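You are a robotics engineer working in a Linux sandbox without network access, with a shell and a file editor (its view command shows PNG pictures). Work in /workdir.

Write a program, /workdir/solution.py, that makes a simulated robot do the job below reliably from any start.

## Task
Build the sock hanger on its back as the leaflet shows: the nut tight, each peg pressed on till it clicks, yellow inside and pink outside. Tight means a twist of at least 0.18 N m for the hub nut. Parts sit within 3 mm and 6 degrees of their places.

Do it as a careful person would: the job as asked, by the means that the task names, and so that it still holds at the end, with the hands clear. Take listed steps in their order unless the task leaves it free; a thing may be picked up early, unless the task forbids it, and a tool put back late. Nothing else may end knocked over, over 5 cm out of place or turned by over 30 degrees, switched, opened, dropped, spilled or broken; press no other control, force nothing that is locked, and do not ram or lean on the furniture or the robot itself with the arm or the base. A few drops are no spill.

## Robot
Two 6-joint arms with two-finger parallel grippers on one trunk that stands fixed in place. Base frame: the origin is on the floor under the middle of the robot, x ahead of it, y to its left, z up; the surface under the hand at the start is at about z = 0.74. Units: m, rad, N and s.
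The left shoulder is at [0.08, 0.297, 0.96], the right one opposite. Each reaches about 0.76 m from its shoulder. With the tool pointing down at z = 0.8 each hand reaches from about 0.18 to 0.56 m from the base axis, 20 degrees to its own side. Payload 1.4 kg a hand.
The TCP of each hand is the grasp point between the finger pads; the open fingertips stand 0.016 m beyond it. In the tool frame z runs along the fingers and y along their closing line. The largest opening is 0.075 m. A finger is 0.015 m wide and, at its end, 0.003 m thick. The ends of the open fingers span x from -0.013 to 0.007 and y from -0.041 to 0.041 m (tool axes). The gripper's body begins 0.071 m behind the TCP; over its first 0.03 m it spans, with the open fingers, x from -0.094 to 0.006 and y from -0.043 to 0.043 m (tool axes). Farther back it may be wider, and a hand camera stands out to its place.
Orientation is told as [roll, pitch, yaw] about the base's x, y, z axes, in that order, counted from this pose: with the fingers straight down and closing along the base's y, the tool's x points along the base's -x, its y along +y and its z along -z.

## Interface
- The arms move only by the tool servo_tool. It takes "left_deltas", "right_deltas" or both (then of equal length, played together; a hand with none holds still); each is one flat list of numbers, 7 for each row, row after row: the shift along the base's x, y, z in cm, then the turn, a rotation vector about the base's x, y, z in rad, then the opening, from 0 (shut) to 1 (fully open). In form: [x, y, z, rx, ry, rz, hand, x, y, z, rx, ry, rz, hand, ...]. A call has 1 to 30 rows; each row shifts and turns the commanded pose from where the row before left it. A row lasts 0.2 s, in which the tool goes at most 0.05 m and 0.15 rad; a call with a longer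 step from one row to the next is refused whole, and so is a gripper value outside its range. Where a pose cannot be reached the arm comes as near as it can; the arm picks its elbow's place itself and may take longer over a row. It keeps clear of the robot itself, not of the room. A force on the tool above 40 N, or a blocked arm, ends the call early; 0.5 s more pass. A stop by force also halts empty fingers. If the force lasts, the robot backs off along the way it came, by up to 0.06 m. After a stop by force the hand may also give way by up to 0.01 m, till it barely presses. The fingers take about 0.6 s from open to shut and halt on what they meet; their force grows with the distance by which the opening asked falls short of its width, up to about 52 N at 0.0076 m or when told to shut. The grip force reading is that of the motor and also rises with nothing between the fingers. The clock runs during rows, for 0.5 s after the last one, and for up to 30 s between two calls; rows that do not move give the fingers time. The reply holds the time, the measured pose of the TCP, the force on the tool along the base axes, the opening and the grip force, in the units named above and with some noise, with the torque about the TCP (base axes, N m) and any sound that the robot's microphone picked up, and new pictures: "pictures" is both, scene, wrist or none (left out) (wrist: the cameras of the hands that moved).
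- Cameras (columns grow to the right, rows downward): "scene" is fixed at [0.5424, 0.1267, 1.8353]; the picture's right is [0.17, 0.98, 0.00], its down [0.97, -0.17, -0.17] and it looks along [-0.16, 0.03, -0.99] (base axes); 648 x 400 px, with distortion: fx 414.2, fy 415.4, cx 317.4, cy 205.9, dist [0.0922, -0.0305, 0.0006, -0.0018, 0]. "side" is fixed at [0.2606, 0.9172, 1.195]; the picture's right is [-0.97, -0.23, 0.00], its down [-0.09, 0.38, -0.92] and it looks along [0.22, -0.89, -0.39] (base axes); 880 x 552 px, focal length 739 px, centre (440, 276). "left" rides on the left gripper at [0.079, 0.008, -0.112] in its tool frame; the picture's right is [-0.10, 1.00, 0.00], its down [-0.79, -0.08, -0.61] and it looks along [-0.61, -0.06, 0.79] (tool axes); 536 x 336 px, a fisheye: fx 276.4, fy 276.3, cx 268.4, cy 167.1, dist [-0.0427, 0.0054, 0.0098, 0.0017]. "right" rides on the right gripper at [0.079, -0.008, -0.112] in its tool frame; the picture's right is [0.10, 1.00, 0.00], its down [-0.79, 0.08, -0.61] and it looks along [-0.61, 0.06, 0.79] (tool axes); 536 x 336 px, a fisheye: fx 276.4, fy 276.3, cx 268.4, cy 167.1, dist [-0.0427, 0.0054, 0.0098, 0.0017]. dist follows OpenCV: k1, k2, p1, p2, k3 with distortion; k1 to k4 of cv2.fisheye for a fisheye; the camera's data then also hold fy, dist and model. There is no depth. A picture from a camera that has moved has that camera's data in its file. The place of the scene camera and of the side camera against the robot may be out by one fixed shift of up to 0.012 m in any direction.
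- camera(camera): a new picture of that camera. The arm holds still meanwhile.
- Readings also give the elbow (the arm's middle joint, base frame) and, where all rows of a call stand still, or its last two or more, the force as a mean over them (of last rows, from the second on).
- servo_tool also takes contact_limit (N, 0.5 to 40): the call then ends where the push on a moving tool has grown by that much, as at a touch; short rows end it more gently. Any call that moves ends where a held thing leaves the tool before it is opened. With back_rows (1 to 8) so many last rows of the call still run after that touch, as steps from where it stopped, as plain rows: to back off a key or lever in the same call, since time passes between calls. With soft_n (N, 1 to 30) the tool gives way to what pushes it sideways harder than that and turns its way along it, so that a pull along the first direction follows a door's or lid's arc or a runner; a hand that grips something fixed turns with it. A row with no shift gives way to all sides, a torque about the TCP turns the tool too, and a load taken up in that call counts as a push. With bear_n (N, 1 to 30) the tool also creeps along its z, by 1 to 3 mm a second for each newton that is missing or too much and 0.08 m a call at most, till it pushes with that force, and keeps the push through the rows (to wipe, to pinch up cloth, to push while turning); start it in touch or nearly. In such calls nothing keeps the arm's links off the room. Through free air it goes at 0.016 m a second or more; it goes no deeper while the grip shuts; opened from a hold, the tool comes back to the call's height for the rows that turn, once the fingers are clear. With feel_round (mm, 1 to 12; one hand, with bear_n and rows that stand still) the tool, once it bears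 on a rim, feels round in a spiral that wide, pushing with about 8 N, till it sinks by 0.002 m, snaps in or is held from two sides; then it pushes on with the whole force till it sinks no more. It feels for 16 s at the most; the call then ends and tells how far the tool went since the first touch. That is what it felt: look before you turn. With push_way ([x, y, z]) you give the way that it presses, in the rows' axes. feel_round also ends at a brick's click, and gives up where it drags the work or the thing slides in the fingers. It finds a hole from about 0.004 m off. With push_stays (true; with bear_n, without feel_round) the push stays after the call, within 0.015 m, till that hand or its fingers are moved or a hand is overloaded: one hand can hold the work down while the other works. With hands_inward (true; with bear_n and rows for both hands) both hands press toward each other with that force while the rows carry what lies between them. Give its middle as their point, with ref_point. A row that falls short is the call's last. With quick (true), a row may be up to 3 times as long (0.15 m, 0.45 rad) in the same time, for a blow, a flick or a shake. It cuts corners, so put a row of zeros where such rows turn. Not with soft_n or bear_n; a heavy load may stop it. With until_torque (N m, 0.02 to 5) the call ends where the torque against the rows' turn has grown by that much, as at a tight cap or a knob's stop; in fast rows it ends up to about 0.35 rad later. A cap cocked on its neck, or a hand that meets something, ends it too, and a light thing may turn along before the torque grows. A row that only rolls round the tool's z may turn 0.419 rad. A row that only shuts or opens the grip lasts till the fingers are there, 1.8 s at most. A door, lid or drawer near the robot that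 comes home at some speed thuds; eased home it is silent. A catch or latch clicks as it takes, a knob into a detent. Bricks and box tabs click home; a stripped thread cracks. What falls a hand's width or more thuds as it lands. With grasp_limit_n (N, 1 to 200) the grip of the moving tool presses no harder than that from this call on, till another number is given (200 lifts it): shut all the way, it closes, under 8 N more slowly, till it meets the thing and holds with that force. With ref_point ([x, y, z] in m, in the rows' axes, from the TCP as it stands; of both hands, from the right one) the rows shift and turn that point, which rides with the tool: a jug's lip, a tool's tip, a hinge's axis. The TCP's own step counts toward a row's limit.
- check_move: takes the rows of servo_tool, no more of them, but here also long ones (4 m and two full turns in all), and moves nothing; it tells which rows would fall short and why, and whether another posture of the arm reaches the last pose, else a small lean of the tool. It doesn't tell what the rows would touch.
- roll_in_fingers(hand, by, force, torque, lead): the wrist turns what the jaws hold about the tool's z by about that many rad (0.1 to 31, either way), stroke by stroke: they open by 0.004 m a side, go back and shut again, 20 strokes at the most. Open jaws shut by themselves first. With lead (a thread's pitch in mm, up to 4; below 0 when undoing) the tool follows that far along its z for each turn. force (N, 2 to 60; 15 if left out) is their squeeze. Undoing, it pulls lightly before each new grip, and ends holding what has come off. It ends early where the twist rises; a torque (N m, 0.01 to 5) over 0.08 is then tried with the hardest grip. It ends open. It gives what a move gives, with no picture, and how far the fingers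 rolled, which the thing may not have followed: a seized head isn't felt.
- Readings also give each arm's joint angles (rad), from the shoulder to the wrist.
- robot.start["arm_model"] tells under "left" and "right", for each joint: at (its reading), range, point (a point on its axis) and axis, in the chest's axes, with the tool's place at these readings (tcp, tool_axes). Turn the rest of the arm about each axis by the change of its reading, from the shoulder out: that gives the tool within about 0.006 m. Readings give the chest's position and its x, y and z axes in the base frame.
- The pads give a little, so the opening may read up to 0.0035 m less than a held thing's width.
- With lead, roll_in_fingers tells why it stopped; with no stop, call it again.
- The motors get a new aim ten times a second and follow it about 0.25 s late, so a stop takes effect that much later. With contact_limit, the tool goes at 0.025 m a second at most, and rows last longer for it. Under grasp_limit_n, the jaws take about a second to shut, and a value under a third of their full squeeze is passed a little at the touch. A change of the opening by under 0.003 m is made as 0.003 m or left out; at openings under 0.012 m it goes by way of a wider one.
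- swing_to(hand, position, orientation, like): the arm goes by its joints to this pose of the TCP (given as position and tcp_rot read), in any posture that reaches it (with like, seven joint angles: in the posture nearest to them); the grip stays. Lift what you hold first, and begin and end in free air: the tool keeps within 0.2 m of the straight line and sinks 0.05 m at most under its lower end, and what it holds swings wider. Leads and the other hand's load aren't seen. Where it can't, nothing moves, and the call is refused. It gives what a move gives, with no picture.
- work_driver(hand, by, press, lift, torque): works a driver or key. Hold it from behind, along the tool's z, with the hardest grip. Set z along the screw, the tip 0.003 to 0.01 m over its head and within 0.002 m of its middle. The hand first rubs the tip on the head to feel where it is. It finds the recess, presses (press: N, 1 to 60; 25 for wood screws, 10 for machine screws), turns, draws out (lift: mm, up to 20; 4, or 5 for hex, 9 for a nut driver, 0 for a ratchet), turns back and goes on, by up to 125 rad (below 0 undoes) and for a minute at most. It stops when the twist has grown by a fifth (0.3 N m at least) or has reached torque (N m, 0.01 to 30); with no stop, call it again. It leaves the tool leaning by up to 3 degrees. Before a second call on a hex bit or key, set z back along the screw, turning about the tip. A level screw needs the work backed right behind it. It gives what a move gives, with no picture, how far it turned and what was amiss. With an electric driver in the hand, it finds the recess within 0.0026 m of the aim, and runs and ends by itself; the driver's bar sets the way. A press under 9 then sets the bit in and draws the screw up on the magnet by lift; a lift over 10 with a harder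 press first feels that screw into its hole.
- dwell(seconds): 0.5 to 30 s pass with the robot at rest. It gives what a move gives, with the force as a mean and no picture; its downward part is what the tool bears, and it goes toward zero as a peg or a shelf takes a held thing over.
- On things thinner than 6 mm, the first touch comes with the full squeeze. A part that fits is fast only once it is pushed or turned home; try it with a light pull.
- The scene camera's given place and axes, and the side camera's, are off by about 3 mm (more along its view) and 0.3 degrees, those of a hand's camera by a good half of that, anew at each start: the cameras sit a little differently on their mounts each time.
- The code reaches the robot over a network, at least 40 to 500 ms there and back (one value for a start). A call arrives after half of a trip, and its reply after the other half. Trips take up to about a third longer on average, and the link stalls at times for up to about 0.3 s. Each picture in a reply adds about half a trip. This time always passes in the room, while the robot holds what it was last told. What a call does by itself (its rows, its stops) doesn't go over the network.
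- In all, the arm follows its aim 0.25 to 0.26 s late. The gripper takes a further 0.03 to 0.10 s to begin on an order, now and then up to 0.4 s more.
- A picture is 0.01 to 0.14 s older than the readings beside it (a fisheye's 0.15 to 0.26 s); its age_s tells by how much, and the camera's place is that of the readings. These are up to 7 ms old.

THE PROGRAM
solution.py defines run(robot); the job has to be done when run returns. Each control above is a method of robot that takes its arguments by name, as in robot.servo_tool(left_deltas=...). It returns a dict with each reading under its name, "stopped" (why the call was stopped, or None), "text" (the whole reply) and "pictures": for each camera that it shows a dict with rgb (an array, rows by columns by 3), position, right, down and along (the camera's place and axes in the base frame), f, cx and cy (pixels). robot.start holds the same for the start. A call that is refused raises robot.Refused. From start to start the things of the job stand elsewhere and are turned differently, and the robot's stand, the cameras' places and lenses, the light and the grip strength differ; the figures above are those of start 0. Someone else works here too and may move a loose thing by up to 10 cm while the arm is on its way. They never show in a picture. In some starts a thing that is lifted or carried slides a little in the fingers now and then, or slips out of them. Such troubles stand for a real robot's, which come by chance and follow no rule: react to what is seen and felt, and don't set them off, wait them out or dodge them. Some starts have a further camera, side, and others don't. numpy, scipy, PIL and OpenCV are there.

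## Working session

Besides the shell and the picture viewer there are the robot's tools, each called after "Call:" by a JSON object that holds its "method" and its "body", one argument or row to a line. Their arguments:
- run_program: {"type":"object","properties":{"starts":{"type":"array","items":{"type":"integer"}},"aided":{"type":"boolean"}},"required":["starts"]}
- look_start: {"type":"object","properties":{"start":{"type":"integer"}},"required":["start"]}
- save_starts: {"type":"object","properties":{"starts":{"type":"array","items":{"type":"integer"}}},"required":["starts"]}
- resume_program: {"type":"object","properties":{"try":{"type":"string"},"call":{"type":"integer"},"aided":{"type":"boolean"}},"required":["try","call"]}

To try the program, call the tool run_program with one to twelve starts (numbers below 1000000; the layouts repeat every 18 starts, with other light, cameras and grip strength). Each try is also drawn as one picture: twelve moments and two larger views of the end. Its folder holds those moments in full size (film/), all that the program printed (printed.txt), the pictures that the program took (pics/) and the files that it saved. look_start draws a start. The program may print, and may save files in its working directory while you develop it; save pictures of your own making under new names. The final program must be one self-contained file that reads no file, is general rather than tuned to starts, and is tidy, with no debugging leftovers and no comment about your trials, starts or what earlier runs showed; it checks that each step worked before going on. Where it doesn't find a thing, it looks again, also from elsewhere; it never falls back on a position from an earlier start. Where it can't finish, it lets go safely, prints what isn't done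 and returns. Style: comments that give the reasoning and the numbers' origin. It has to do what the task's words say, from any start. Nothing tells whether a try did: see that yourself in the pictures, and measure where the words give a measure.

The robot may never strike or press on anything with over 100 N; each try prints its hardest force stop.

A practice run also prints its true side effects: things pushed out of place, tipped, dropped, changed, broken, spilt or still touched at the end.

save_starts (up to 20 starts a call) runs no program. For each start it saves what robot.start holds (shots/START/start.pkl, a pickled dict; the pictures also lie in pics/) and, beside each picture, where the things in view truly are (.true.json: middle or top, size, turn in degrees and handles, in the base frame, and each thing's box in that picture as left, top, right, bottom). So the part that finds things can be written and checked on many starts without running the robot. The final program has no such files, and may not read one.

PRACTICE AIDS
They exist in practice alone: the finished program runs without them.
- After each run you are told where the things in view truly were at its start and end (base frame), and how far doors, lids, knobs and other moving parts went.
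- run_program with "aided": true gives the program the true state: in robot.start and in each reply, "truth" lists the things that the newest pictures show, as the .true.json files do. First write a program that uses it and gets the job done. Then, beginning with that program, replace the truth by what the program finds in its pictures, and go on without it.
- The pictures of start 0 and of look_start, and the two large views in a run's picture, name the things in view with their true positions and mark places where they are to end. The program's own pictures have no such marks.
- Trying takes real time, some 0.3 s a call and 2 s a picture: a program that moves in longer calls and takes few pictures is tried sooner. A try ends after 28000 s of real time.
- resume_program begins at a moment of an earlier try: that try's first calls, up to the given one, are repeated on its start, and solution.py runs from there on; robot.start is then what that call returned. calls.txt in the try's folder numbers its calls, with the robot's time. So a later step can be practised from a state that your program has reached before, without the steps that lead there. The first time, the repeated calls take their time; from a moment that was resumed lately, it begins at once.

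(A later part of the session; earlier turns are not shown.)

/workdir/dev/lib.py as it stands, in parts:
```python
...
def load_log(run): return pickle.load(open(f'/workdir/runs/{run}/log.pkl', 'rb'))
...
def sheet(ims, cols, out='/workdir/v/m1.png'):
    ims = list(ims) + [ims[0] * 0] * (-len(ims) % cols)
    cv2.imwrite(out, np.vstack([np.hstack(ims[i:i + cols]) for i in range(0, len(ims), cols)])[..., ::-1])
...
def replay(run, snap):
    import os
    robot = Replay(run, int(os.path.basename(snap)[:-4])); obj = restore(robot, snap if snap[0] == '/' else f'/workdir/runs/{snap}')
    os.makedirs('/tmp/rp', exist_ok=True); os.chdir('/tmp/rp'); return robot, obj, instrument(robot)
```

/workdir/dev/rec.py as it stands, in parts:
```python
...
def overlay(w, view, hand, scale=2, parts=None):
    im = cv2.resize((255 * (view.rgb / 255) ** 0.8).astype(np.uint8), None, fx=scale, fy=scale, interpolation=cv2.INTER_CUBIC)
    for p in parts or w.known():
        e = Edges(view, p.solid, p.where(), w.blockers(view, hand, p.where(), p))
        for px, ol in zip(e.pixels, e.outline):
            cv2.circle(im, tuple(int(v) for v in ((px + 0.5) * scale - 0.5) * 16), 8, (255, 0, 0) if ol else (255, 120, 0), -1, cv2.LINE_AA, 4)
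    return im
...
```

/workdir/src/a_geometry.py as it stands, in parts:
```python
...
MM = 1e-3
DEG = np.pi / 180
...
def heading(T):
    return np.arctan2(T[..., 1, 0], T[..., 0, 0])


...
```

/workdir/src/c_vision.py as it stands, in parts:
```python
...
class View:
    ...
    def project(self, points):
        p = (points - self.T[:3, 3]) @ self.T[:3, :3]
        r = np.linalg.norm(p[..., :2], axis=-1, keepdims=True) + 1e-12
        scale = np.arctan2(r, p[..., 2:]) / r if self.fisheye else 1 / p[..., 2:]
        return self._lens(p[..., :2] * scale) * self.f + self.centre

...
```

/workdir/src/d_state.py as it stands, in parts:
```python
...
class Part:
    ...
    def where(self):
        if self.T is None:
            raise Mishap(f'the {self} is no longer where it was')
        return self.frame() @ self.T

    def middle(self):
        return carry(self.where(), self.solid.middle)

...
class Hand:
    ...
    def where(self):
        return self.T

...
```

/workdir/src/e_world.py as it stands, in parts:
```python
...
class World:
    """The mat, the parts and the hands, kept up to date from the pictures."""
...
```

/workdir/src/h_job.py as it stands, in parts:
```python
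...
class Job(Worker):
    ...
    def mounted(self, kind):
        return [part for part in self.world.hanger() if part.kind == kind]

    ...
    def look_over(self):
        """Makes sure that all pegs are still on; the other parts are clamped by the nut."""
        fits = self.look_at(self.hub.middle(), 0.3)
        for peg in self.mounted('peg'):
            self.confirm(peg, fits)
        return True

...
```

```bash
cd /workdir; sed -n 1,170p src/e_world.py
```

```text
# ------------------------------------------------------------------- finding and following parts

KIT = {('hub', 'teal'): 1, ('arm', 'white'): 4, ('hook', 'teal'): 1, ('disc', 'white'): 1,
       ('nut', 'red'): 1, ('peg', 'yellow'): 4, ('peg', 'pink'): 4}

# The ways in which a part can lie, the right way up first, each with the headings that look
# different. A peg tapers by 5 degrees, which is how it lies on a narrow side.
ALL_ROUND = np.arange(0, 360, 10) * DEG
UPRIGHT, OVER = np.eye(4), turn(X, np.pi)
ON_EDGE, ON_FACE = turn(Y, 95 * DEG), turn(Y, 90 * DEG) @ turn(Z, 90 * DEG)
RESTS = dict(
    hub=[(UPRIGHT, ALL_ROUND)],
    arm=[(turn(X, a * DEG), ALL_ROUND) for a in (0, 90, -90)],
    hook=[(UPRIGHT, ALL_ROUND), (OVER, ALL_ROUND)],
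    disc=[(UPRIGHT, [0]), (OVER, [0])],
    nut=[(UPRIGHT, [0]), (OVER, [0]), (turn(X, 90 * DEG), ALL_ROUND[::2])],
    peg=[(UPRIGHT, ALL_ROUND[:18:2]), (ON_EDGE, ALL_ROUND), (ON_FACE, ALL_ROUND)])

# What the gripper hides from its own camera, with a margin for the camera's seat.
FINGERS = {side: finger_model(side, 1.5) for side in (1, -1)}
PALM = Solid([block(-94, 10, 66, -100, -60)], spacing=50)
# A held peg's top is in the gripper's shade, whose edge is easily taken for the peg's.
SHADE = Solid([block(-8.3, 8.3, 6.4, 42, 68)], spacing=50)


def top_points(kind, count=40):
    """Some points on a part that show from above even in the finished hanger."""
    skin = SOLIDS[kind].skin(3)
    radius = np.linalg.norm(skin[:, :2], axis=1)
    hidden = SOLIDS[kind].holds(skin + 1.5 * MM * Z) | ~SOLIDS[kind].holds(skin - MM * Z)
    skin = skin[~hidden & (radius > dict(hub=38, arm=20, hook=20, disc=15).get(kind, -1) * MM)]
    return skin[np.random.default_rng(0).permutation(len(skin))[:count]]


TOPS = {kind: top_points(kind, 4 if kind in ('peg', 'nut') else 40) for kind, _ in KIT}


def tilt(T):
    return np.arccos(np.clip(T[..., 2, 2], -1, 1))


def rest_of(kind, T):
    """The way of lying that is nearest to this pose."""
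    return max((rest for rest, _ in RESTS[kind]), key=lambda rest: T[2, :3] @ rest[2, :3])


def distance_to(mask):
    return cv2.distanceTransform(np.uint8(~mask), cv2.DIST_L2, 5)


def difference(solid, A, B):
    """How far the solid's shape at one pose stands off that at the other."""
    a, b = carry(A, solid.corners), carry(B, solid.points)
    return np.linalg.norm(a[:, None] - b, axis=2).min(1).max()


class World:
    """The mat, the parts and the hands, kept up to date from the pictures."""
    MAT_ERROR = spread(2, 0.4)  # the cloth's edge is soft
    FARTHEST = 0.42             # from farther away a 6 mm hole is less than 4 pixels wide

    def __init__(self, robot):
        self.robot, self.state = robot, Filter()
        self.hands = [Hand(robot, name, self.state) for name in ('left', 'right')]
        self.mat = Part(self.state, 'mat', 'blue')
        # One spare of each sort, so that a false sighting in the first survey doesn't keep a real
        # part from being entered. The hub can't be mistaken.
        self.parts = [Part(self.state, *sort) for sort, count in KIT.items()
                      for _ in range(count + (sort[0] != 'hub'))]
        self.hub, self.last_seen, self.surveyed = self.parts[0], {}, False
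        self.pins = np.zeros((0, 3))                # the pegs' holders, which stay on the mat
        self.bare = np.zeros(GRID.shape[:2], bool)  # where a picture has shown table or mat

    def known(self):
        return [part for part in self.parts if part.T is not None]

    def hanger(self):
        """The hub and all that is on it."""
        return [part for part in self.known()
                if part is self.hub or isinstance(part.carrier, Part)]

    def jolt(self, shift, angle):
        """The hanger may have slid and turned on the mat, and its arms swung in their slots."""
        self.hub.loosen(spread([shift, shift, 0], [0, 0, angle]))
        for part in self.hanger():
            if part.kind in ('arm', 'hook'):
                part.loosen(spread(0, [0, 0, min(angle, 2.5)]), part.T[:3, 3])

    def missing(self):
        """The sorts of which too few are known."""
        known = [part.sort for part in self.known()]
        return [sort for sort, count in KIT.items() if known.count(sort) < count]

    def end_survey(self):
        """Where one too many of a sort was entered, the one farthest off the mat is false."""
        for sort, count in KIT.items():
            parts = [part for part in self.known() if part.sort == sort]
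            if len(parts) > count:
                self.forget(max(parts, key=lambda part: self.off_mat(part.middle())))
        self.surveyed = True

    def forget(self, part):
        """It isn't where it was thought to be."""
        self.last_seen[part.sort] = part.middle()
        part.T = part.carrier = part.seat = None
        part.strayed = self.surveyed

    def drop(self, part):
        """It has left the fingers. A hanger is too large to get far; a single part may roll."""
        if part is self.hub and len(self.hanger()) > 1:
            part.give_to(None)
            self.lay(part, 6, 6)
        else:
            self.forget(part)

    def off_mat(self, points):
        """How far the points lie outside the mat's edge; below zero on it."""
        return (np.abs(carry(inverse(self.mat.T), points)[..., :2]) - MAT_HALF).max(-1)

    def ground(self, points):
        return np.where(self.off_mat(points) < 0, MAT_TOP, TABLE_TOP)

    def set_down(self, solid, T):
        """The pose moved up or down till it stands on the mat or the table."""
        corners = carry(T, solid.corners)
        return raised(T, (self.ground(corners) - corners[..., 2]).max(-1))

    def may_lean(self, part, T):
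        """Whether it may be propped on the mat's edge or, having strayed, on anything else."""
        points = carry(T, part.solid.points)
        if part.strayed:
            props = np.vstack([self.pins] + [
                carry(other.where(), other.solid.points)
                for other in self.known() if other is not part and not other.holder()])
            if cKDTree(props[:, :2]).query(points[:, :2])[0].min() < 5 * MM:
                return True
        return (self.off_mat(points).min() < 4 * MM
                and self.off_mat(carry(T, part.solid.middle)) > -8 * MM)

    def doubt(self, part, T, shift, angle):
        """Covariance of a part at rest."""
        if self.may_lean(part, T):
            lean = min(12, 0.35 / part.solid.radius)  # the 7 mm step tips small parts most
            return spread([shift, shift, 3], [lean, lean, angle])
        if part.kind == 'peg' and tilt(T) < 0.5:  # it has some play on its holder pin
            return spread([shift, shift, 0.1], [0.5, 0.5, 2 * angle])
        return spread([shift, shift, 0.1], [0.1, 0.1, angle])

    def lay(self, part, shift, angle):
        """Enters a loose part as having come to rest about where it is."""
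        T = part.T
        if not self.may_lean(part, T):
            rest = rest_of(part.kind, T)
            level = rot(rotvec((T @ inverse(rest))[:3, :3]) * Z)
            T = pose(part.middle(), level) @ rest @ pose(-part.solid.middle)
        part.put(self.set_down(part.solid, T), self.doubt(part, T, shift, angle))

    def find_mat(self, view):
        """Takes the largest blue patch for the mat."""
        _, labels, stats, _ = cv2.connectedComponentsWithStats(
            np.uint8(view.colours['blue'] > 0.5))
        if len(stats) < 2:
            return False
        pixels = np.argwhere(labels == 1 + stats[1:, cv2.CC_STAT_AREA].argmax())[:, ::-1]
        centre, size, angle = cv2.minAreaRect(np.float32(view.at_height(pixels, MAT_TOP)[:, :2]))
        missing = np.abs(2 * MAT_HALF - np.sort(size)) / 2 / MM  # part of it may be out of view
        if missing.max() > 100:
            return False
```

```bash
cd /workdir; cat dev/rec.py dev/main3.py dev/lib.py dev/t_ov.py; tail -60 runs/034_start126/printed.txt; ls runs/034_start126
```

```text
import pickle, time, traceback, os
np.set_printoptions(precision=2, suppress=True, linewidth=170)
class Stop(Exception): pass
class Rec:
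    """Dev: records all calls."""
    def __init__(s, robot):
        s.robot, s.start, s.Refused, s.log, s.base = robot, robot.start, robot.Refused, [], 0
        s.log.append(('start', {}, s.pack(robot.start))); s.last = robot.start
    def pack(s, r):
        r = dict(r); r['pictures'] = {k: dict(v, rgb=cv2.imencode('.png', v['rgb'])[1].tobytes()) for k, v in r.get('pictures', {}).items()}
        return r
    def __getattr__(s, name):
        def call(**kw):
            r = getattr(s.robot, name)(**kw); s.log.append((name, kw, s.pack(r))); s.last = r if 't' in r else s.last; return r
        return call
    def n(s): return s.base + len(s.log) - 1
    def save(s): pickle.dump(s.log, open('log.pkl', 'wb'))
class _P(pickle.Pickler):
    def persistent_id(s, o):
        if isinstance(o, Rec): return ('robot',)
        if isinstance(o, Solid): return ('solid', [k for k, v in SOLIDS.items() if v is o][0])
        if isinstance(o, type) and globals().get(o.__name__) is o and o.__module__ == Rec.__module__: return ('class', o.__name__)
class _U(pickle.Unpickler):
    def persistent_load(s, p): return s.robot if p[0] == 'robot' else SOLIDS[p[1]] if p[0] == 'solid' else globals()[p[1]]
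def snapshot(robot, obj):
    os.makedirs('snap', exist_ok=True)
    with open(f'snap/{robot.n()}.pkl', 'wb') as f: _P(f).dump((robot.last['t'], obj))
def restore(robot, path):
    u = _U(open(path, 'rb')); u.robot = robot; t, obj = u.load()
    if robot is not None:
        robot.base = int(os.path.basename(path)[:-4])
        if abs(t - robot.start['t']) > 0.01: print('SNAPSHOT TIME', t, robot.start['t'])
    return obj
def overlay(w, view, hand, scale=2, parts=None):
    im = cv2.resize((255 * (view.rgb / 255) ** 0.8).astype(np.uint8), None, fx=scale, fy=scale, interpolation=cv2.INTER_CUBIC)
    for p in parts or w.known():
        e = Edges(view, p.solid, p.where(), w.blockers(view, hand, p.where(), p))
        for px, ol in zip(e.pixels, e.outline):
            cv2.circle(im, tuple(int(v) for v in ((px + 0.5) * scale - 0.5) * 16), 8, (255, 0, 0) if ol else (255, 120, 0), -1, cv2.LINE_AA, 4)
    return im
def instrument(robot):
    os.makedirs('ov', exist_ok=True)
    trace = open('trace.txt', 'w', buffering=1)
    def say(*a): print(f'[{robot.n()} t{robot.last["t"]:.0f}]', *a, file=trace)
    see = World.see
    def see2(w, view, hand):
        t0 = time.time(); fits = see(w, view, hand)
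        cv2.imwrite(f'ov/{robot.n():04d}.jpg', overlay(w, view, hand)[..., ::-1])
        say('  see', hand.name, f'{time.time() - t0:.1f}s', ' '.join(f'{p.colour[0]}{p.kind}{"*" if p.carrier is hand else ""}:{f.seen:.1f}/{f.support:.2f}' for p, f in fits.items() if f.seen > 0), 'missing', len(w.known()), w.missing()[:3])
        return fits
    World.see = see2
    def wrapm(cls, name, desc):
        f = getattr(cls, name)
        def g(s, *a, **k):
            say(name, desc(s, *a, **k)); return f(s, *a, **k)
        setattr(cls, name, g)
    def pp(T): return f'{T[:3, 3] / MM} yaw {heading(T) / DEG:.0f} tilt {tilt(T) / DEG:.0f}'
    wrapm(Worker, 'take', lambda s, p: f'{p.part} {p.hand.name} cost {p.cost:.1f} at {pp(p.part.where())} lean {180 - tilt(p.grip) / DEG:.0f} w {p.width / MM:.0f} to {pp(p.target)}')
    wrapm(Worker, 'put_down', lambda s, T: f'{s.plan.part} {pp(T)}')
    wrapm(Worker, 'look_at', lambda s, spot, d, *a, **k: f'{spot} {d}')
    def truth(p):
        ts = robot.last.get('truth', []); ts = ts['things'] if isinstance(ts, dict) else ts
        c = [t for t in ts if p.kind == [k for k in ('nut', 'peg', 'arm', 'hub', 'hook', 'disc') if k in t['name']][0]]
        t = min(c, key=lambda t: np.linalg.norm(t['centre'] - p.middle()), default=None)
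        return t if t and np.linalg.norm(t['centre'] - p.middle()) < 0.04 else None
    def err(p):
        t = truth(p)
        if t is None: return None
        dy = wrap((t['yaw'] + (90 if p.kind == 'hub' else 0)) * DEG - heading(p.where()))
        if p.kind == 'peg': dy = wrap(2 * dy) / 2
        return np.r_[(t['centre'] - p.middle()) / MM, 0 if p.kind in ('disc', 'nut') else dy / DEG, t['tilt'] - tilt(p.where()) / DEG]
    ctx = {}
    def rel():
        part, carrier, seat = ctx['m']; d = inverse(carrier.where() @ seat) @ part.where()
        return f'{d[:3, 3] / MM} rot {rotvec(d[:3, :3]) / DEG}'
    init = Mounting.__init__
    def init2(s, job, *a): ctx['m'] = a; init(s, job, *a)
    Mounting.__init__ = init2
    lal = Worker.look_at_load
    def lal2(s, part):
        try: return lal(s, part)
        finally:
            if part.T is not None:
                a, b = err(part), err(ctx['m'][1]) if 'm' in ctx and ctx['m'][0] is part else None
                say('    inhand', part.T[:3, 3] / MM, 'err', a, 'carrier err', b, 'REL', None if a is None or b is None else (ctx['m'][1].where() @ ctx['m'][2])[:3, :3].T @ (a - b)[:3])
    Worker.look_at_load = lal2
    press = Mounting.press
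    def press2(s, force, *a, **o):
        ctx['m'] = s.part, s.carrier, s.seat; before = rel().split('rot')[0]
        t0 = robot.last['t']; press(s, force, *a, **o); r = robot.last
        say('PRESS', s.part.kind, force, before, '->', rel(), f'depth {s.depth() / MM:.1f} f {s.hand.force[2]:.1f}', extra(r))
    Mounting.press = press2
    rop = Mounting.rest_on_pin
    def rop2(s):
        a = s.part.T[:3, 3] / MM; rop(s); say('   gauge', s.part.T[:3, 3] / MM - a, f'left {s.depth() / MM:.1f}')
    Mounting.rest_on_pin = rop2
    regain = World._regain
    def regain2(w, view, hand):
        a = w.hub.T; regain(w, view, hand)
        if a is not w.hub.T: say('REGAIN', pp(a), '->', pp(w.hub.T))
    World._regain = regain2
    say.err, say.pp, say.rel, say.ctx = err, pp, rel, ctx
    return say
def extra(r): return {k[-22:]: (r[k][20:110] if k == 'stopped' else r[k]) for k in r if not k.startswith(('left_', 'right_', 'chest', 'text', 'pic', 'truth')) and k != 't' and r[k] is not None and 'allow a turn' not in k}

import glob
def find_snapshot(t):
    if t <= 0: return None
    for d in sorted(glob.glob('/workdir/runs/*/snap'))[::-1]:
        try: times = {l.split()[0]: float(l.split()[1]) for l in open(d[:-4] + 'calls.txt')}
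        except OSError: continue
        for f in os.listdir(d):
            if abs(times.get(f[:-4], -9) - t) < 0.051: print('from', d[14:-5], f); return d + '/' + f
    print('NO SNAPSHOT'); raise SystemExit
_run = run
def run(robot):
    robot = Rec(robot); say = instrument(robot)
    path = find_snapshot(robot.start['t']); job = path and restore(robot, path)
    fm = Job.find_missing
    def fm2(s):
        snapshot(robot, s); return fm(s)
    Job.find_missing = fm2
    mi = Mishap.__init__
    Mishap.__init__ = lambda s, *a: (say('MISHAP', *a), mi(s, *a))[1]
    st = Screwing.stroke
    def st2(s, undo=False):
        r = st(s, undo); say('stroke', s.hand.name, f'{s.angle:.1f} lean {180 - tilt(s.grip) / DEG:.0f}', undo, r, f'z {(s.nut.T - s.nut.seat)[2, 3] / MM:.1f}', say.err(s.nut), [round(heading(inverse(p.seat) @ p.T) / DEG, 1).item() for p in s.job.world.hanger() if p.kind in ("arm", "hook")]); return r
    Screwing.stroke = st2
    sn = Job.straighten
    def sn2(s, bar):
        a = heading(inverse(bar.seat) @ bar.T) / DEG; sn(s, bar); say(f'straighten {bar} {a:.1f} -> {heading(inverse(bar.seat) @ bar.T) / DEG:.1f}')
    Job.straighten = sn2
    try:
        if job:
            job.__dict__.update({k: v for k, v in Job(robot).__dict__.items() if k not in job.__dict__}); PREP(job)
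            undone = job.build(); job.leave(); print(undone)
        else: _run(robot)
    except Exception: print(traceback.format_exc()[-600:])
    finally: robot.save()
def PREP(job):
    for p in job.world.parts: p.__dict__.setdefault("stuck", 0)
import glob, pickle, json, sys, time
for _f in sorted(glob.glob('/workdir/src/[a-z]_*.py')): exec(compile(open(_f).read(), _f, 'exec'))
exec(compile(open('/workdir/dev/rec.py').read(), 'rec.py', 'exec'))
def unpack(r):
    r = dict(r); r['pictures'] = {k: dict(v, rgb=cv2.imdecode(np.frombuffer(v['rgb'], np.uint8), 1)) for k, v in r['pictures'].items()}; return r
def load_log(run): return pickle.load(open(f'/workdir/runs/{run}/log.pkl', 'rb'))
class Fake:
    def __init__(s, start): s.start = start
def truth_of(st):
    T = {}
    for s in (st % 18, st % 18 + 18):
        for f in glob.glob(f'/workdir/shots/{s}/pics/*.true.json'):
            for t in json.load(open(f))['things']: T[(t['name'], tuple(np.round(t['centre'], 2)))] = t
    return list(T.values())
def kind_of(t):
    n = t['name']; kind = [k for k in ('nut', 'peg', 'arm', 'hub', 'hook', 'disc') if k in n][0]
    return kind, dict(nut='red', arm='white', disc='white', hub='teal', hook='teal').get(kind) or n.split()[0]
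def pose_of(t):
    kind = kind_of(t)[0]; R = turn(Z, (t['yaw'] + (90 if kind == 'hub' else 0)) * DEG)
    return pose([*t['centre'][:2], t['foot_top_z'][0]]) @ R @ pose(-SOLIDS[kind].middle * [1, 1, 0])
def sheet(ims, cols, out='/workdir/v/m1.png'):
    ims = list(ims) + [ims[0] * 0] * (-len(ims) % cols)
    cv2.imwrite(out, np.vstack([np.hstack(ims[i:i + cols]) for i in range(0, len(ims), cols)])[..., ::-1])
class Replay(Rec):
    """Plays back a log; calls must come in the same order (moves may be dropped or added)."""
    def __init__(s, run, at):
        s.all = load_log(run); s.base0 = int(open(f'/workdir/runs/{run}/trace.txt').read(12).split()[0][1:]) if s.all[0][2]['t'] > 0 else 0
        s.k = at - s.base0; s.start = s.last = unpack(s.all[s.k][2]); s.Refused = KeyError
    def n(s): return s.k + s.base0
    def __getattr__(s, name):
        def call(**kw):
            if s.k + 1 >= len(s.all): raise Stop('log over')
            if kw.get('pictures') or name == 'camera':
                while not s.all[s.k + 1][2]['pictures']: s.k += 1
            elif s.all[s.k + 1][2]['pictures']: return dict(s.last, pictures={})
            s.k += 1; r = unpack(s.all[s.k][2]); s.last = r if 't' in r else s.last
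            return r
        return call
def replay(run, snap):
    import os
    robot = Replay(run, int(os.path.basename(snap)[:-4])); obj = restore(robot, snap if snap[0] == '/' else f'/workdir/runs/{snap}')
    os.makedirs('/tmp/rp', exist_ok=True); os.chdir('/tmp/rp'); return robot, obj, instrument(robot)
import sys,cv2,numpy as np
run=sys.argv[1]; x0,y0,x1,y1=map(int,sys.argv[2].split(',')); cols=int(sys.argv[3]); ims=[]
for n in sys.argv[4:]:
    im=cv2.imread(f'/workdir/runs/{run}/ov/{int(n):04d}.jpg')[2*y0:2*y1,2*x0:2*x1]
    im=cv2.resize(im,None,fx=1500/cols/im.shape[1],fy=1500/cols/im.shape[1],interpolation=cv2.INTER_CUBIC); cv2.putText(im,n,(5,20),0,0.7,(0,0,255),2); ims.append(im)
ims+=[ims[0]*0]*(-len(ims)%cols)
cv2.imwrite('/workdir/v/m1.png',np.vstack([np.hstack(ims[i:i+cols]) for i in range(0,len(ims),cols)]))
from 032_start126 126.pkl
Trying again, since the pink peg slipped out.
Trying again, since the pink peg has not stayed on.
['press on the pink pegs', 'look the hanger over']
calls.txt
film
film.png
log.pkl
ov
pics
printed.txt
snap
solution.py
trace.txt
```

```bash
cd /workdir; grep -n "" runs/034_start126/trace.txt | awk -F'[][ ]' '{n=$2+0; if (n>=880 && n<=925) print}' | cut -c1-420; ls runs/034_start126/snap | sort -n | tr '\n' ' '
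```

```text
280:[881 t1522]   see right 0.3s ppeg:1.0/0.75 thook:0.8/0.63 ypeg:1.0/0.79 ppeg:0.7/0.61 warm:0.7/0.71 wdisc:0.6/0.64 thub:0.4/0.65 warm:0.5/0.70 ppeg:1.0/0.67 rnut:0.8/0.73 ypeg:0.8/0.89 warm:0.3/0.74 ypeg:0.2/0.95 missing 16 []
281:[886 t1530]   see right 0.3s ppeg*:0.5/0.68 ypeg:1.0/0.87 warm:0.8/0.83 thub:0.5/0.70 thook:0.7/0.68 wdisc:0.9/0.68 warm:0.6/0.71 ypeg:1.0/0.92 warm:0.6/0.83 ypeg:1.0/0.83 ppeg:0.9/0.71 ypeg:0.6/0.89 rnut:1.0/0.78 warm:0.3/0.66 ppeg:0.5/0.75 missing 16 []
282:[886 t1530]     inhand [ 7.24  1.15 55.24] err None carrier err None REL None
283:[889 t1533]   see right 0.3s ppeg*:0.5/0.45 ypeg:1.0/0.81 warm:0.7/0.83 thub:0.5/0.68 thook:0.7/0.62 wdisc:0.9/0.60 warm:0.6/0.65 ypeg:1.0/0.93 ppeg:0.6/0.77 rnut:1.0/0.75 warm:0.5/0.86 warm:0.3/0.64 ypeg:0.6/0.94 ypeg:0.3/0.92 missing 16 []
284:[889 t1533]     inhand [ 7.38  1.06 55.24] err None carrier err None REL None
285:[891 t1537] PRESS peg 6 [ 4.28  0.19 12.02]  -> [4.65 0.36 7.5 ] rot [-0.4   0.29  0.13] depth -0.6 f 6.5 {}
286:[891 t1537]    gauge [-0.23  0.01  0.53] left -0.0
287:[895 t1541]   see right 0.4s ppeg*:0.5/0.49 ypeg:1.0/0.81 warm:0.7/0.83 thub:0.5/0.65 thook:0.6/0.65 wdisc:0.9/0.62 warm:0.6/0.70 ypeg:0.9/0.92 ppeg:0.6/0.70 warm:0.5/0.87 rnut:1.0/0.80 warm:0.3/0.63 ypeg:0.7/0.91 ypeg:0.4/0.90 ppeg:0.1/0.55 missing 16 []
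288:[895 t1541]     inhand [ 7.31  1.   55.61] err None carrier err None REL None
289:[897 t1545] PRESS peg 6 [ 0.16 -0.52 11.46]  -> [ 0.19 -1.02  4.85] rot [0.05 0.01 0.03] depth 2.3 f 5.2 {}
290:[898 t1548] PRESS peg 19 [ 0.19 -1.02  4.85]  -> [-0.45 -0.08 -2.38] rot [0.4  0.04 0.15] depth 7.8 f 16.9 {'heard': 'snap'}
291:[903 t1554]   see right 0.3s ppeg:1.0/0.44 ypeg:1.0/0.83 warm:0.7/0.87 thub:0.5/0.70 thook:0.5/0.68 wdisc:0.9/0.65 warm:0.4/0.63 ypeg:0.7/0.95 warm:0.6/0.81 ypeg:0.9/0.89 ypeg:0.5/0.90 rnut:1.0/0.81 warm:0.3/0.64 ppeg:0.3/0.80 missing 16 []
292:[903 t1554] look_at [0.45 0.02 0.77] 0.3
293:[905 t1557]   see right 0.3s ypeg:0.9/0.89 ypeg:1.0/0.83 ppeg:0.7/0.44 thub:0.7/0.72 wdisc:1.0/0.72 thook:0.7/0.63 warm:0.6/0.67 warm:0.6/0.82 ypeg:0.6/0.91 ypeg:1.0/0.80 ppeg:0.5/0.74 ppeg:0.3/0.74 rnut:1.0/0.91 warm:0.5/0.79 warm:0.3/0.85 missing 16 []
294:[905 t1557] look_at [ 0.34 -0.09  0.8 ] 0.25
295:[907 t1560]   see right 0.3s ppeg:1.0/0.41 ypeg:1.0/0.86 warm:0.6/0.44 thook:0.8/0.66 thub:0.6/0.49 wdisc:0.9/0.79 warm:0.5/0.63 warm:0.3/0.65 ypeg:0.6/0.93 ppeg:0.7/0.76 ypeg:1.0/0.88 rnut:1.0/0.81 missing 16 []
296:[907 t1560] look_at [ 0.34 -0.09  0.8 ] 0.25
297:[909 t1565]   see right 0.3s ppeg:1.0/0.22 ypeg:1.0/0.82 warm:0.7/0.94 ypeg:1.0/0.89 thub:0.6/0.56 thook:0.8/0.74 wdisc:1.0/0.73 warm:0.3/0.72 warm:0.6/0.78 ypeg:1.0/0.79 ppeg:0.9/0.61 warm:0.5/0.81 rnut:1.0/0.82 ppeg:0.4/0.89 missing 16 []
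298:[909 t1565] look_at [ 0.34 -0.09  0.8 ] 0.25
299:[911 t1568]   see right 0.3s ppeg:1.0/0.27 ypeg:1.0/0.84 warm:0.6/0.86 thook:0.8/0.72 warm:0.7/0.76 ypeg:1.0/0.89 thub:0.5/0.62 ppeg:1.0/0.77 wdisc:0.8/0.79 warm:0.7/0.65 ypeg:1.0/0.88 ppeg:1.0/0.79 missing 16 []
300:[911 t1568] MISHAP the pink peg has not stayed on
301:[911 t1568] look_at [0.45 0.02 0.77] 0.3
302:[913 t1571]   see right 0.4s ypeg:0.9/0.88 ypeg:1.0/0.81 ppeg:0.7/0.40 thub:0.6/0.72 wdisc:0.9/0.78 thook:0.7/0.68 warm:0.6/0.67 ypeg:0.6/0.90 warm:0.6/0.83 ypeg:1.0/0.85 ppeg:0.6/0.73 ppeg:0.3/0.74 rnut:1.0/0.95 warm:0.5/0.79 warm:0.3/0.84 missing 15 [('peg', 'pink')]
303:[913 t1571] look_at [ 0.34 -0.09  0.75] 0.27
304:[915 t1574]   see right 0.4s ypeg:1.0/0.90 warm:0.7/0.79 thook:0.8/0.74 warm:0.7/0.68 ypeg:1.0/0.89 thub:0.4/0.74 ppeg:1.0/0.69 wdisc:0.5/0.73 warm:0.7/0.60 ypeg:1.0/0.93 ppeg:0.7/0.79 missing 15 [('peg', 'pink')]
305:[915 t1574] look_at [ 0.29 -0.14  0.75] 0.27
306:[917 t1577]   see right 0.3s warm:0.4/0.54 thook:0.7/0.76 thub:0.1/0.84 warm:0.7/0.71 ypeg:1.0/0.88 ppeg:1.0/0.70 warm:0.5/0.58 ypeg:0.5/0.89 ppeg:0.2/0.86 missing 15 [('peg', 'pink')]
307:[917 t1577] look_at [ 0.41 -0.14  0.75] 0.27
308:[919 t1580]   see right 0.3s ypeg:1.0/0.82 warm:0.6/0.45 thook:0.8/0.70 thub:0.6/0.52 wdisc:0.8/0.71 warm:0.5/0.61 ypeg:0.4/0.95 warm:0.7/0.64 ypeg:1.0/0.91 ppeg:1.0/0.71 warm:0.5/0.54 ypeg:1.0/0.90 rnut:1.0/0.85 ppeg:0.7/0.77 missing 15 [('peg', 'pink')]
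309:[919 t1580] look_at [0.29 0.02 0.75] 0.27
310:[921 t1584]   see right 0.6s ppeg:0.6/0.67 ypeg:0.2/0.70 warm:0.6/0.67 ypeg:1.0/0.88 warm:0.6/0.77 thub:0.6/0.62 thook:0.2/0.54 wdisc:0.9/0.70 warm:0.3/0.61 warm:0.6/0.74 ypeg:0.4/0.92 ypeg:0.6/0.88 rnut:1.0/0.87 ppeg:0.9/0.68 missing 16 []
311:[921 t1584] look_at [ 0.36 -0.1   0.78] 0.21
312:[923 t1587]   see right 0.6s ppeg:1.0/0.11 ypeg:0.9/0.90 warm:0.7/0.73 thook:0.8/0.67 thub:0.3/0.35 ypeg:1.0/0.83 warm:0.7/0.71 wdisc:0.5/0.78 ppeg:1.0/0.74 warm:0.6/0.62 ypeg:1.0/0.94 ppeg:0.8/0.78 warm:0.3/0.84 rnut:0.6/0.77 missing 15 [('peg', 'pink')]
313:[923 t1587] look_at [ 0.36 -0.1   0.75] 0.27
314:[925 t1590]   see right 0.3s ypeg:0.9/0.89 warm:0.7/0.74 thook:0.8/0.69 thub:0.4/0.50 warm:0.7/0.72 ypeg:1.0/0.89 wdisc:0.6/0.79 ppeg:1.0/0.76 warm:0.7/0.62 ypeg:1.0/0.93 ppeg:0.9/0.79 rnut:0.2/0.92 missing 15 [('peg', 'pink')]
315:[925 t1590] look_at [ 0.41 -0.14  0.75] 0.27
126.pkl 143.pkl 200.pkl 217.pkl 251.pkl 283.pkl 315.pkl 512.pkl 543.pkl 577.pkl 612.pkl 660.pkl 699.pkl 729.pkl 746.pkl 761.pkl 807.pkl 854.pkl 871.pkl 903.pkl 913.pkl 923.pkl 935.pkl 947.pkl 959.pkl 971.pkl 983.pkl 995.pkl 1007.pkl 1019.pkl 1031.pkl 1043.pkl 1055.pkl 1067.pkl 1079.pkl 1091.pkl 1103.pkl 1115.pkl 
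```

```bash
cd /workdir/dev; cat > z.py <<'EOF'
from lib import *
log = load_log('034_start126')
robot, job, say = replay('034_start126', '034_start126/snap/903.pkl')
w = job.world
peg = [p for p in job.mounted('peg') if p.colour == 'pink']
for p in peg: print(p.where()[:3,3]/MM, heading(p.where())/DEG, heading(p.carrier.where())/DEG)
peg = min(peg, key=lambda p: np.linalg.norm(p.middle() - [0.34,-0.09,0.8]))
ims=[]
see = World.see
def see2(w, view, hand):
    f = see(w, view, hand)
    if peg.T is not None:
        c = view.project(peg.middle()).astype(int); r = 60
        raw = cv2.resize(view.rgb.astype(np.uint8), None, fx=4, fy=4, interpolation=cv2.INTER_CUBIC)
        ov = overlay(w, view, hand, 4, [peg])
        for im in (raw, ov):
            im = np.pad(im, ((4*r,4*r),(4*r,4*r),(0,0))); ims.append(cv2.resize(im[4*c[1]:4*(c[1]+2*r), 4*c[0]:4*(c[0]+2*r)], (375,375)))
    return f
World.see = see2
try: job.look_over()
except Exception as e: print(e)
sheet(ims, 4)
EOF
python z.py
```

```text
[556.43 122.08 763.38] -136.49808237940792 44.3150987916729
[550.97 -94.45 763.01] -48.10599137232978 -47.48252789003669
[342.26 124.54 763.32] 134.55307540606395 134.35902238938567
[338.35 -87.62 762.94] 43.43417310426425 -136.69892060988406
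OpenCV(4.12.0) /io/opencv/modules/imgproc/src/resize.cpp:4208: error: (-215:Assertion failed) !ssize.empty() in function 'resize'
Traceback (most recent call last):
  File "/workdir/dev/z.py", line 22, in <module>
    sheet(ims, 4)
    ~~~~~^^^^^^^^
  File "/workdir/dev/lib.py", line 22, in sheet
    ims = list(ims) + [ims[0] * 0] * (-len(ims) % cols)
                       ~~~^^^
IndexError: list index out of range
```

View /workdir/v/m1.png

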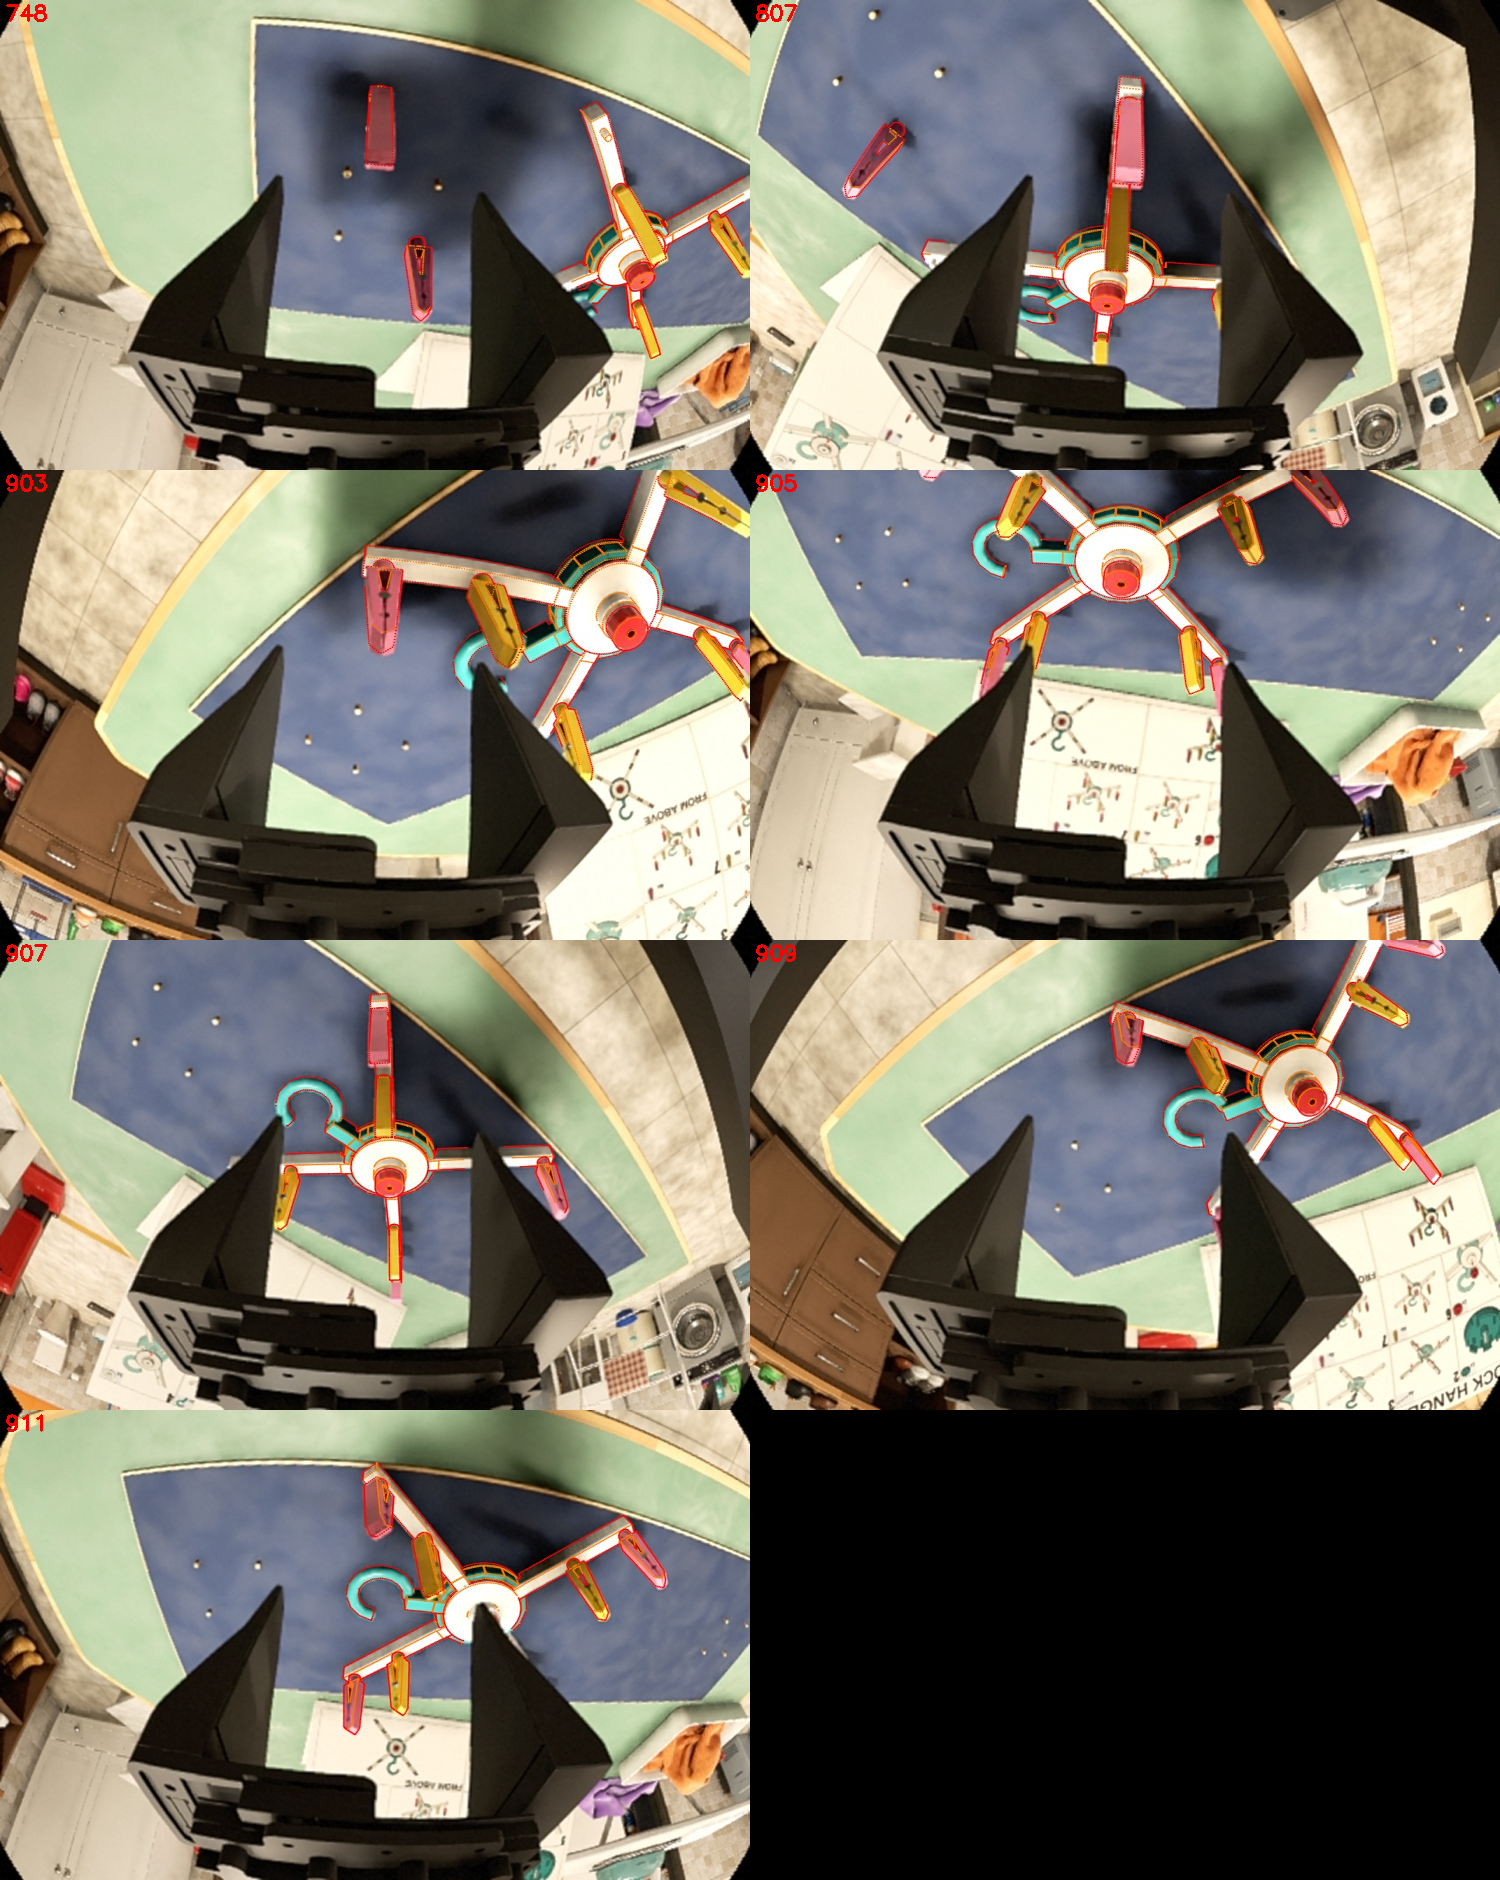

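```bash
cd /workdir/dev; sed -i 's/if peg.T is not None:/if peg.T is not None and view.shows(view.project(peg.middle())):/' z.py; sed -i 's/for im in (raw, ov):/pk = cv2.resize(np.dstack([view.colours["pink"]]*3)*255, None, fx=4, fy=4).astype(np.uint8)\n        for im in (raw, ov, pk):/; s/sheet(ims, 4)/sheet(ims, 3)/; s/r = 60/r = 40/; s/(375,375)/(450,450)/' z.py; python z.py
```

```text
[556.43 122.08 763.38] -136.49808237940792 44.3150987916729
[550.97 -94.45 763.01] -48.10599137232978 -47.48252789003669
[342.26 124.54 763.32] 134.55307540606395 134.35902238938567
[338.35 -87.62 762.94] 43.43417310426425 -136.69892060988406
the pink peg has not stayed on
```

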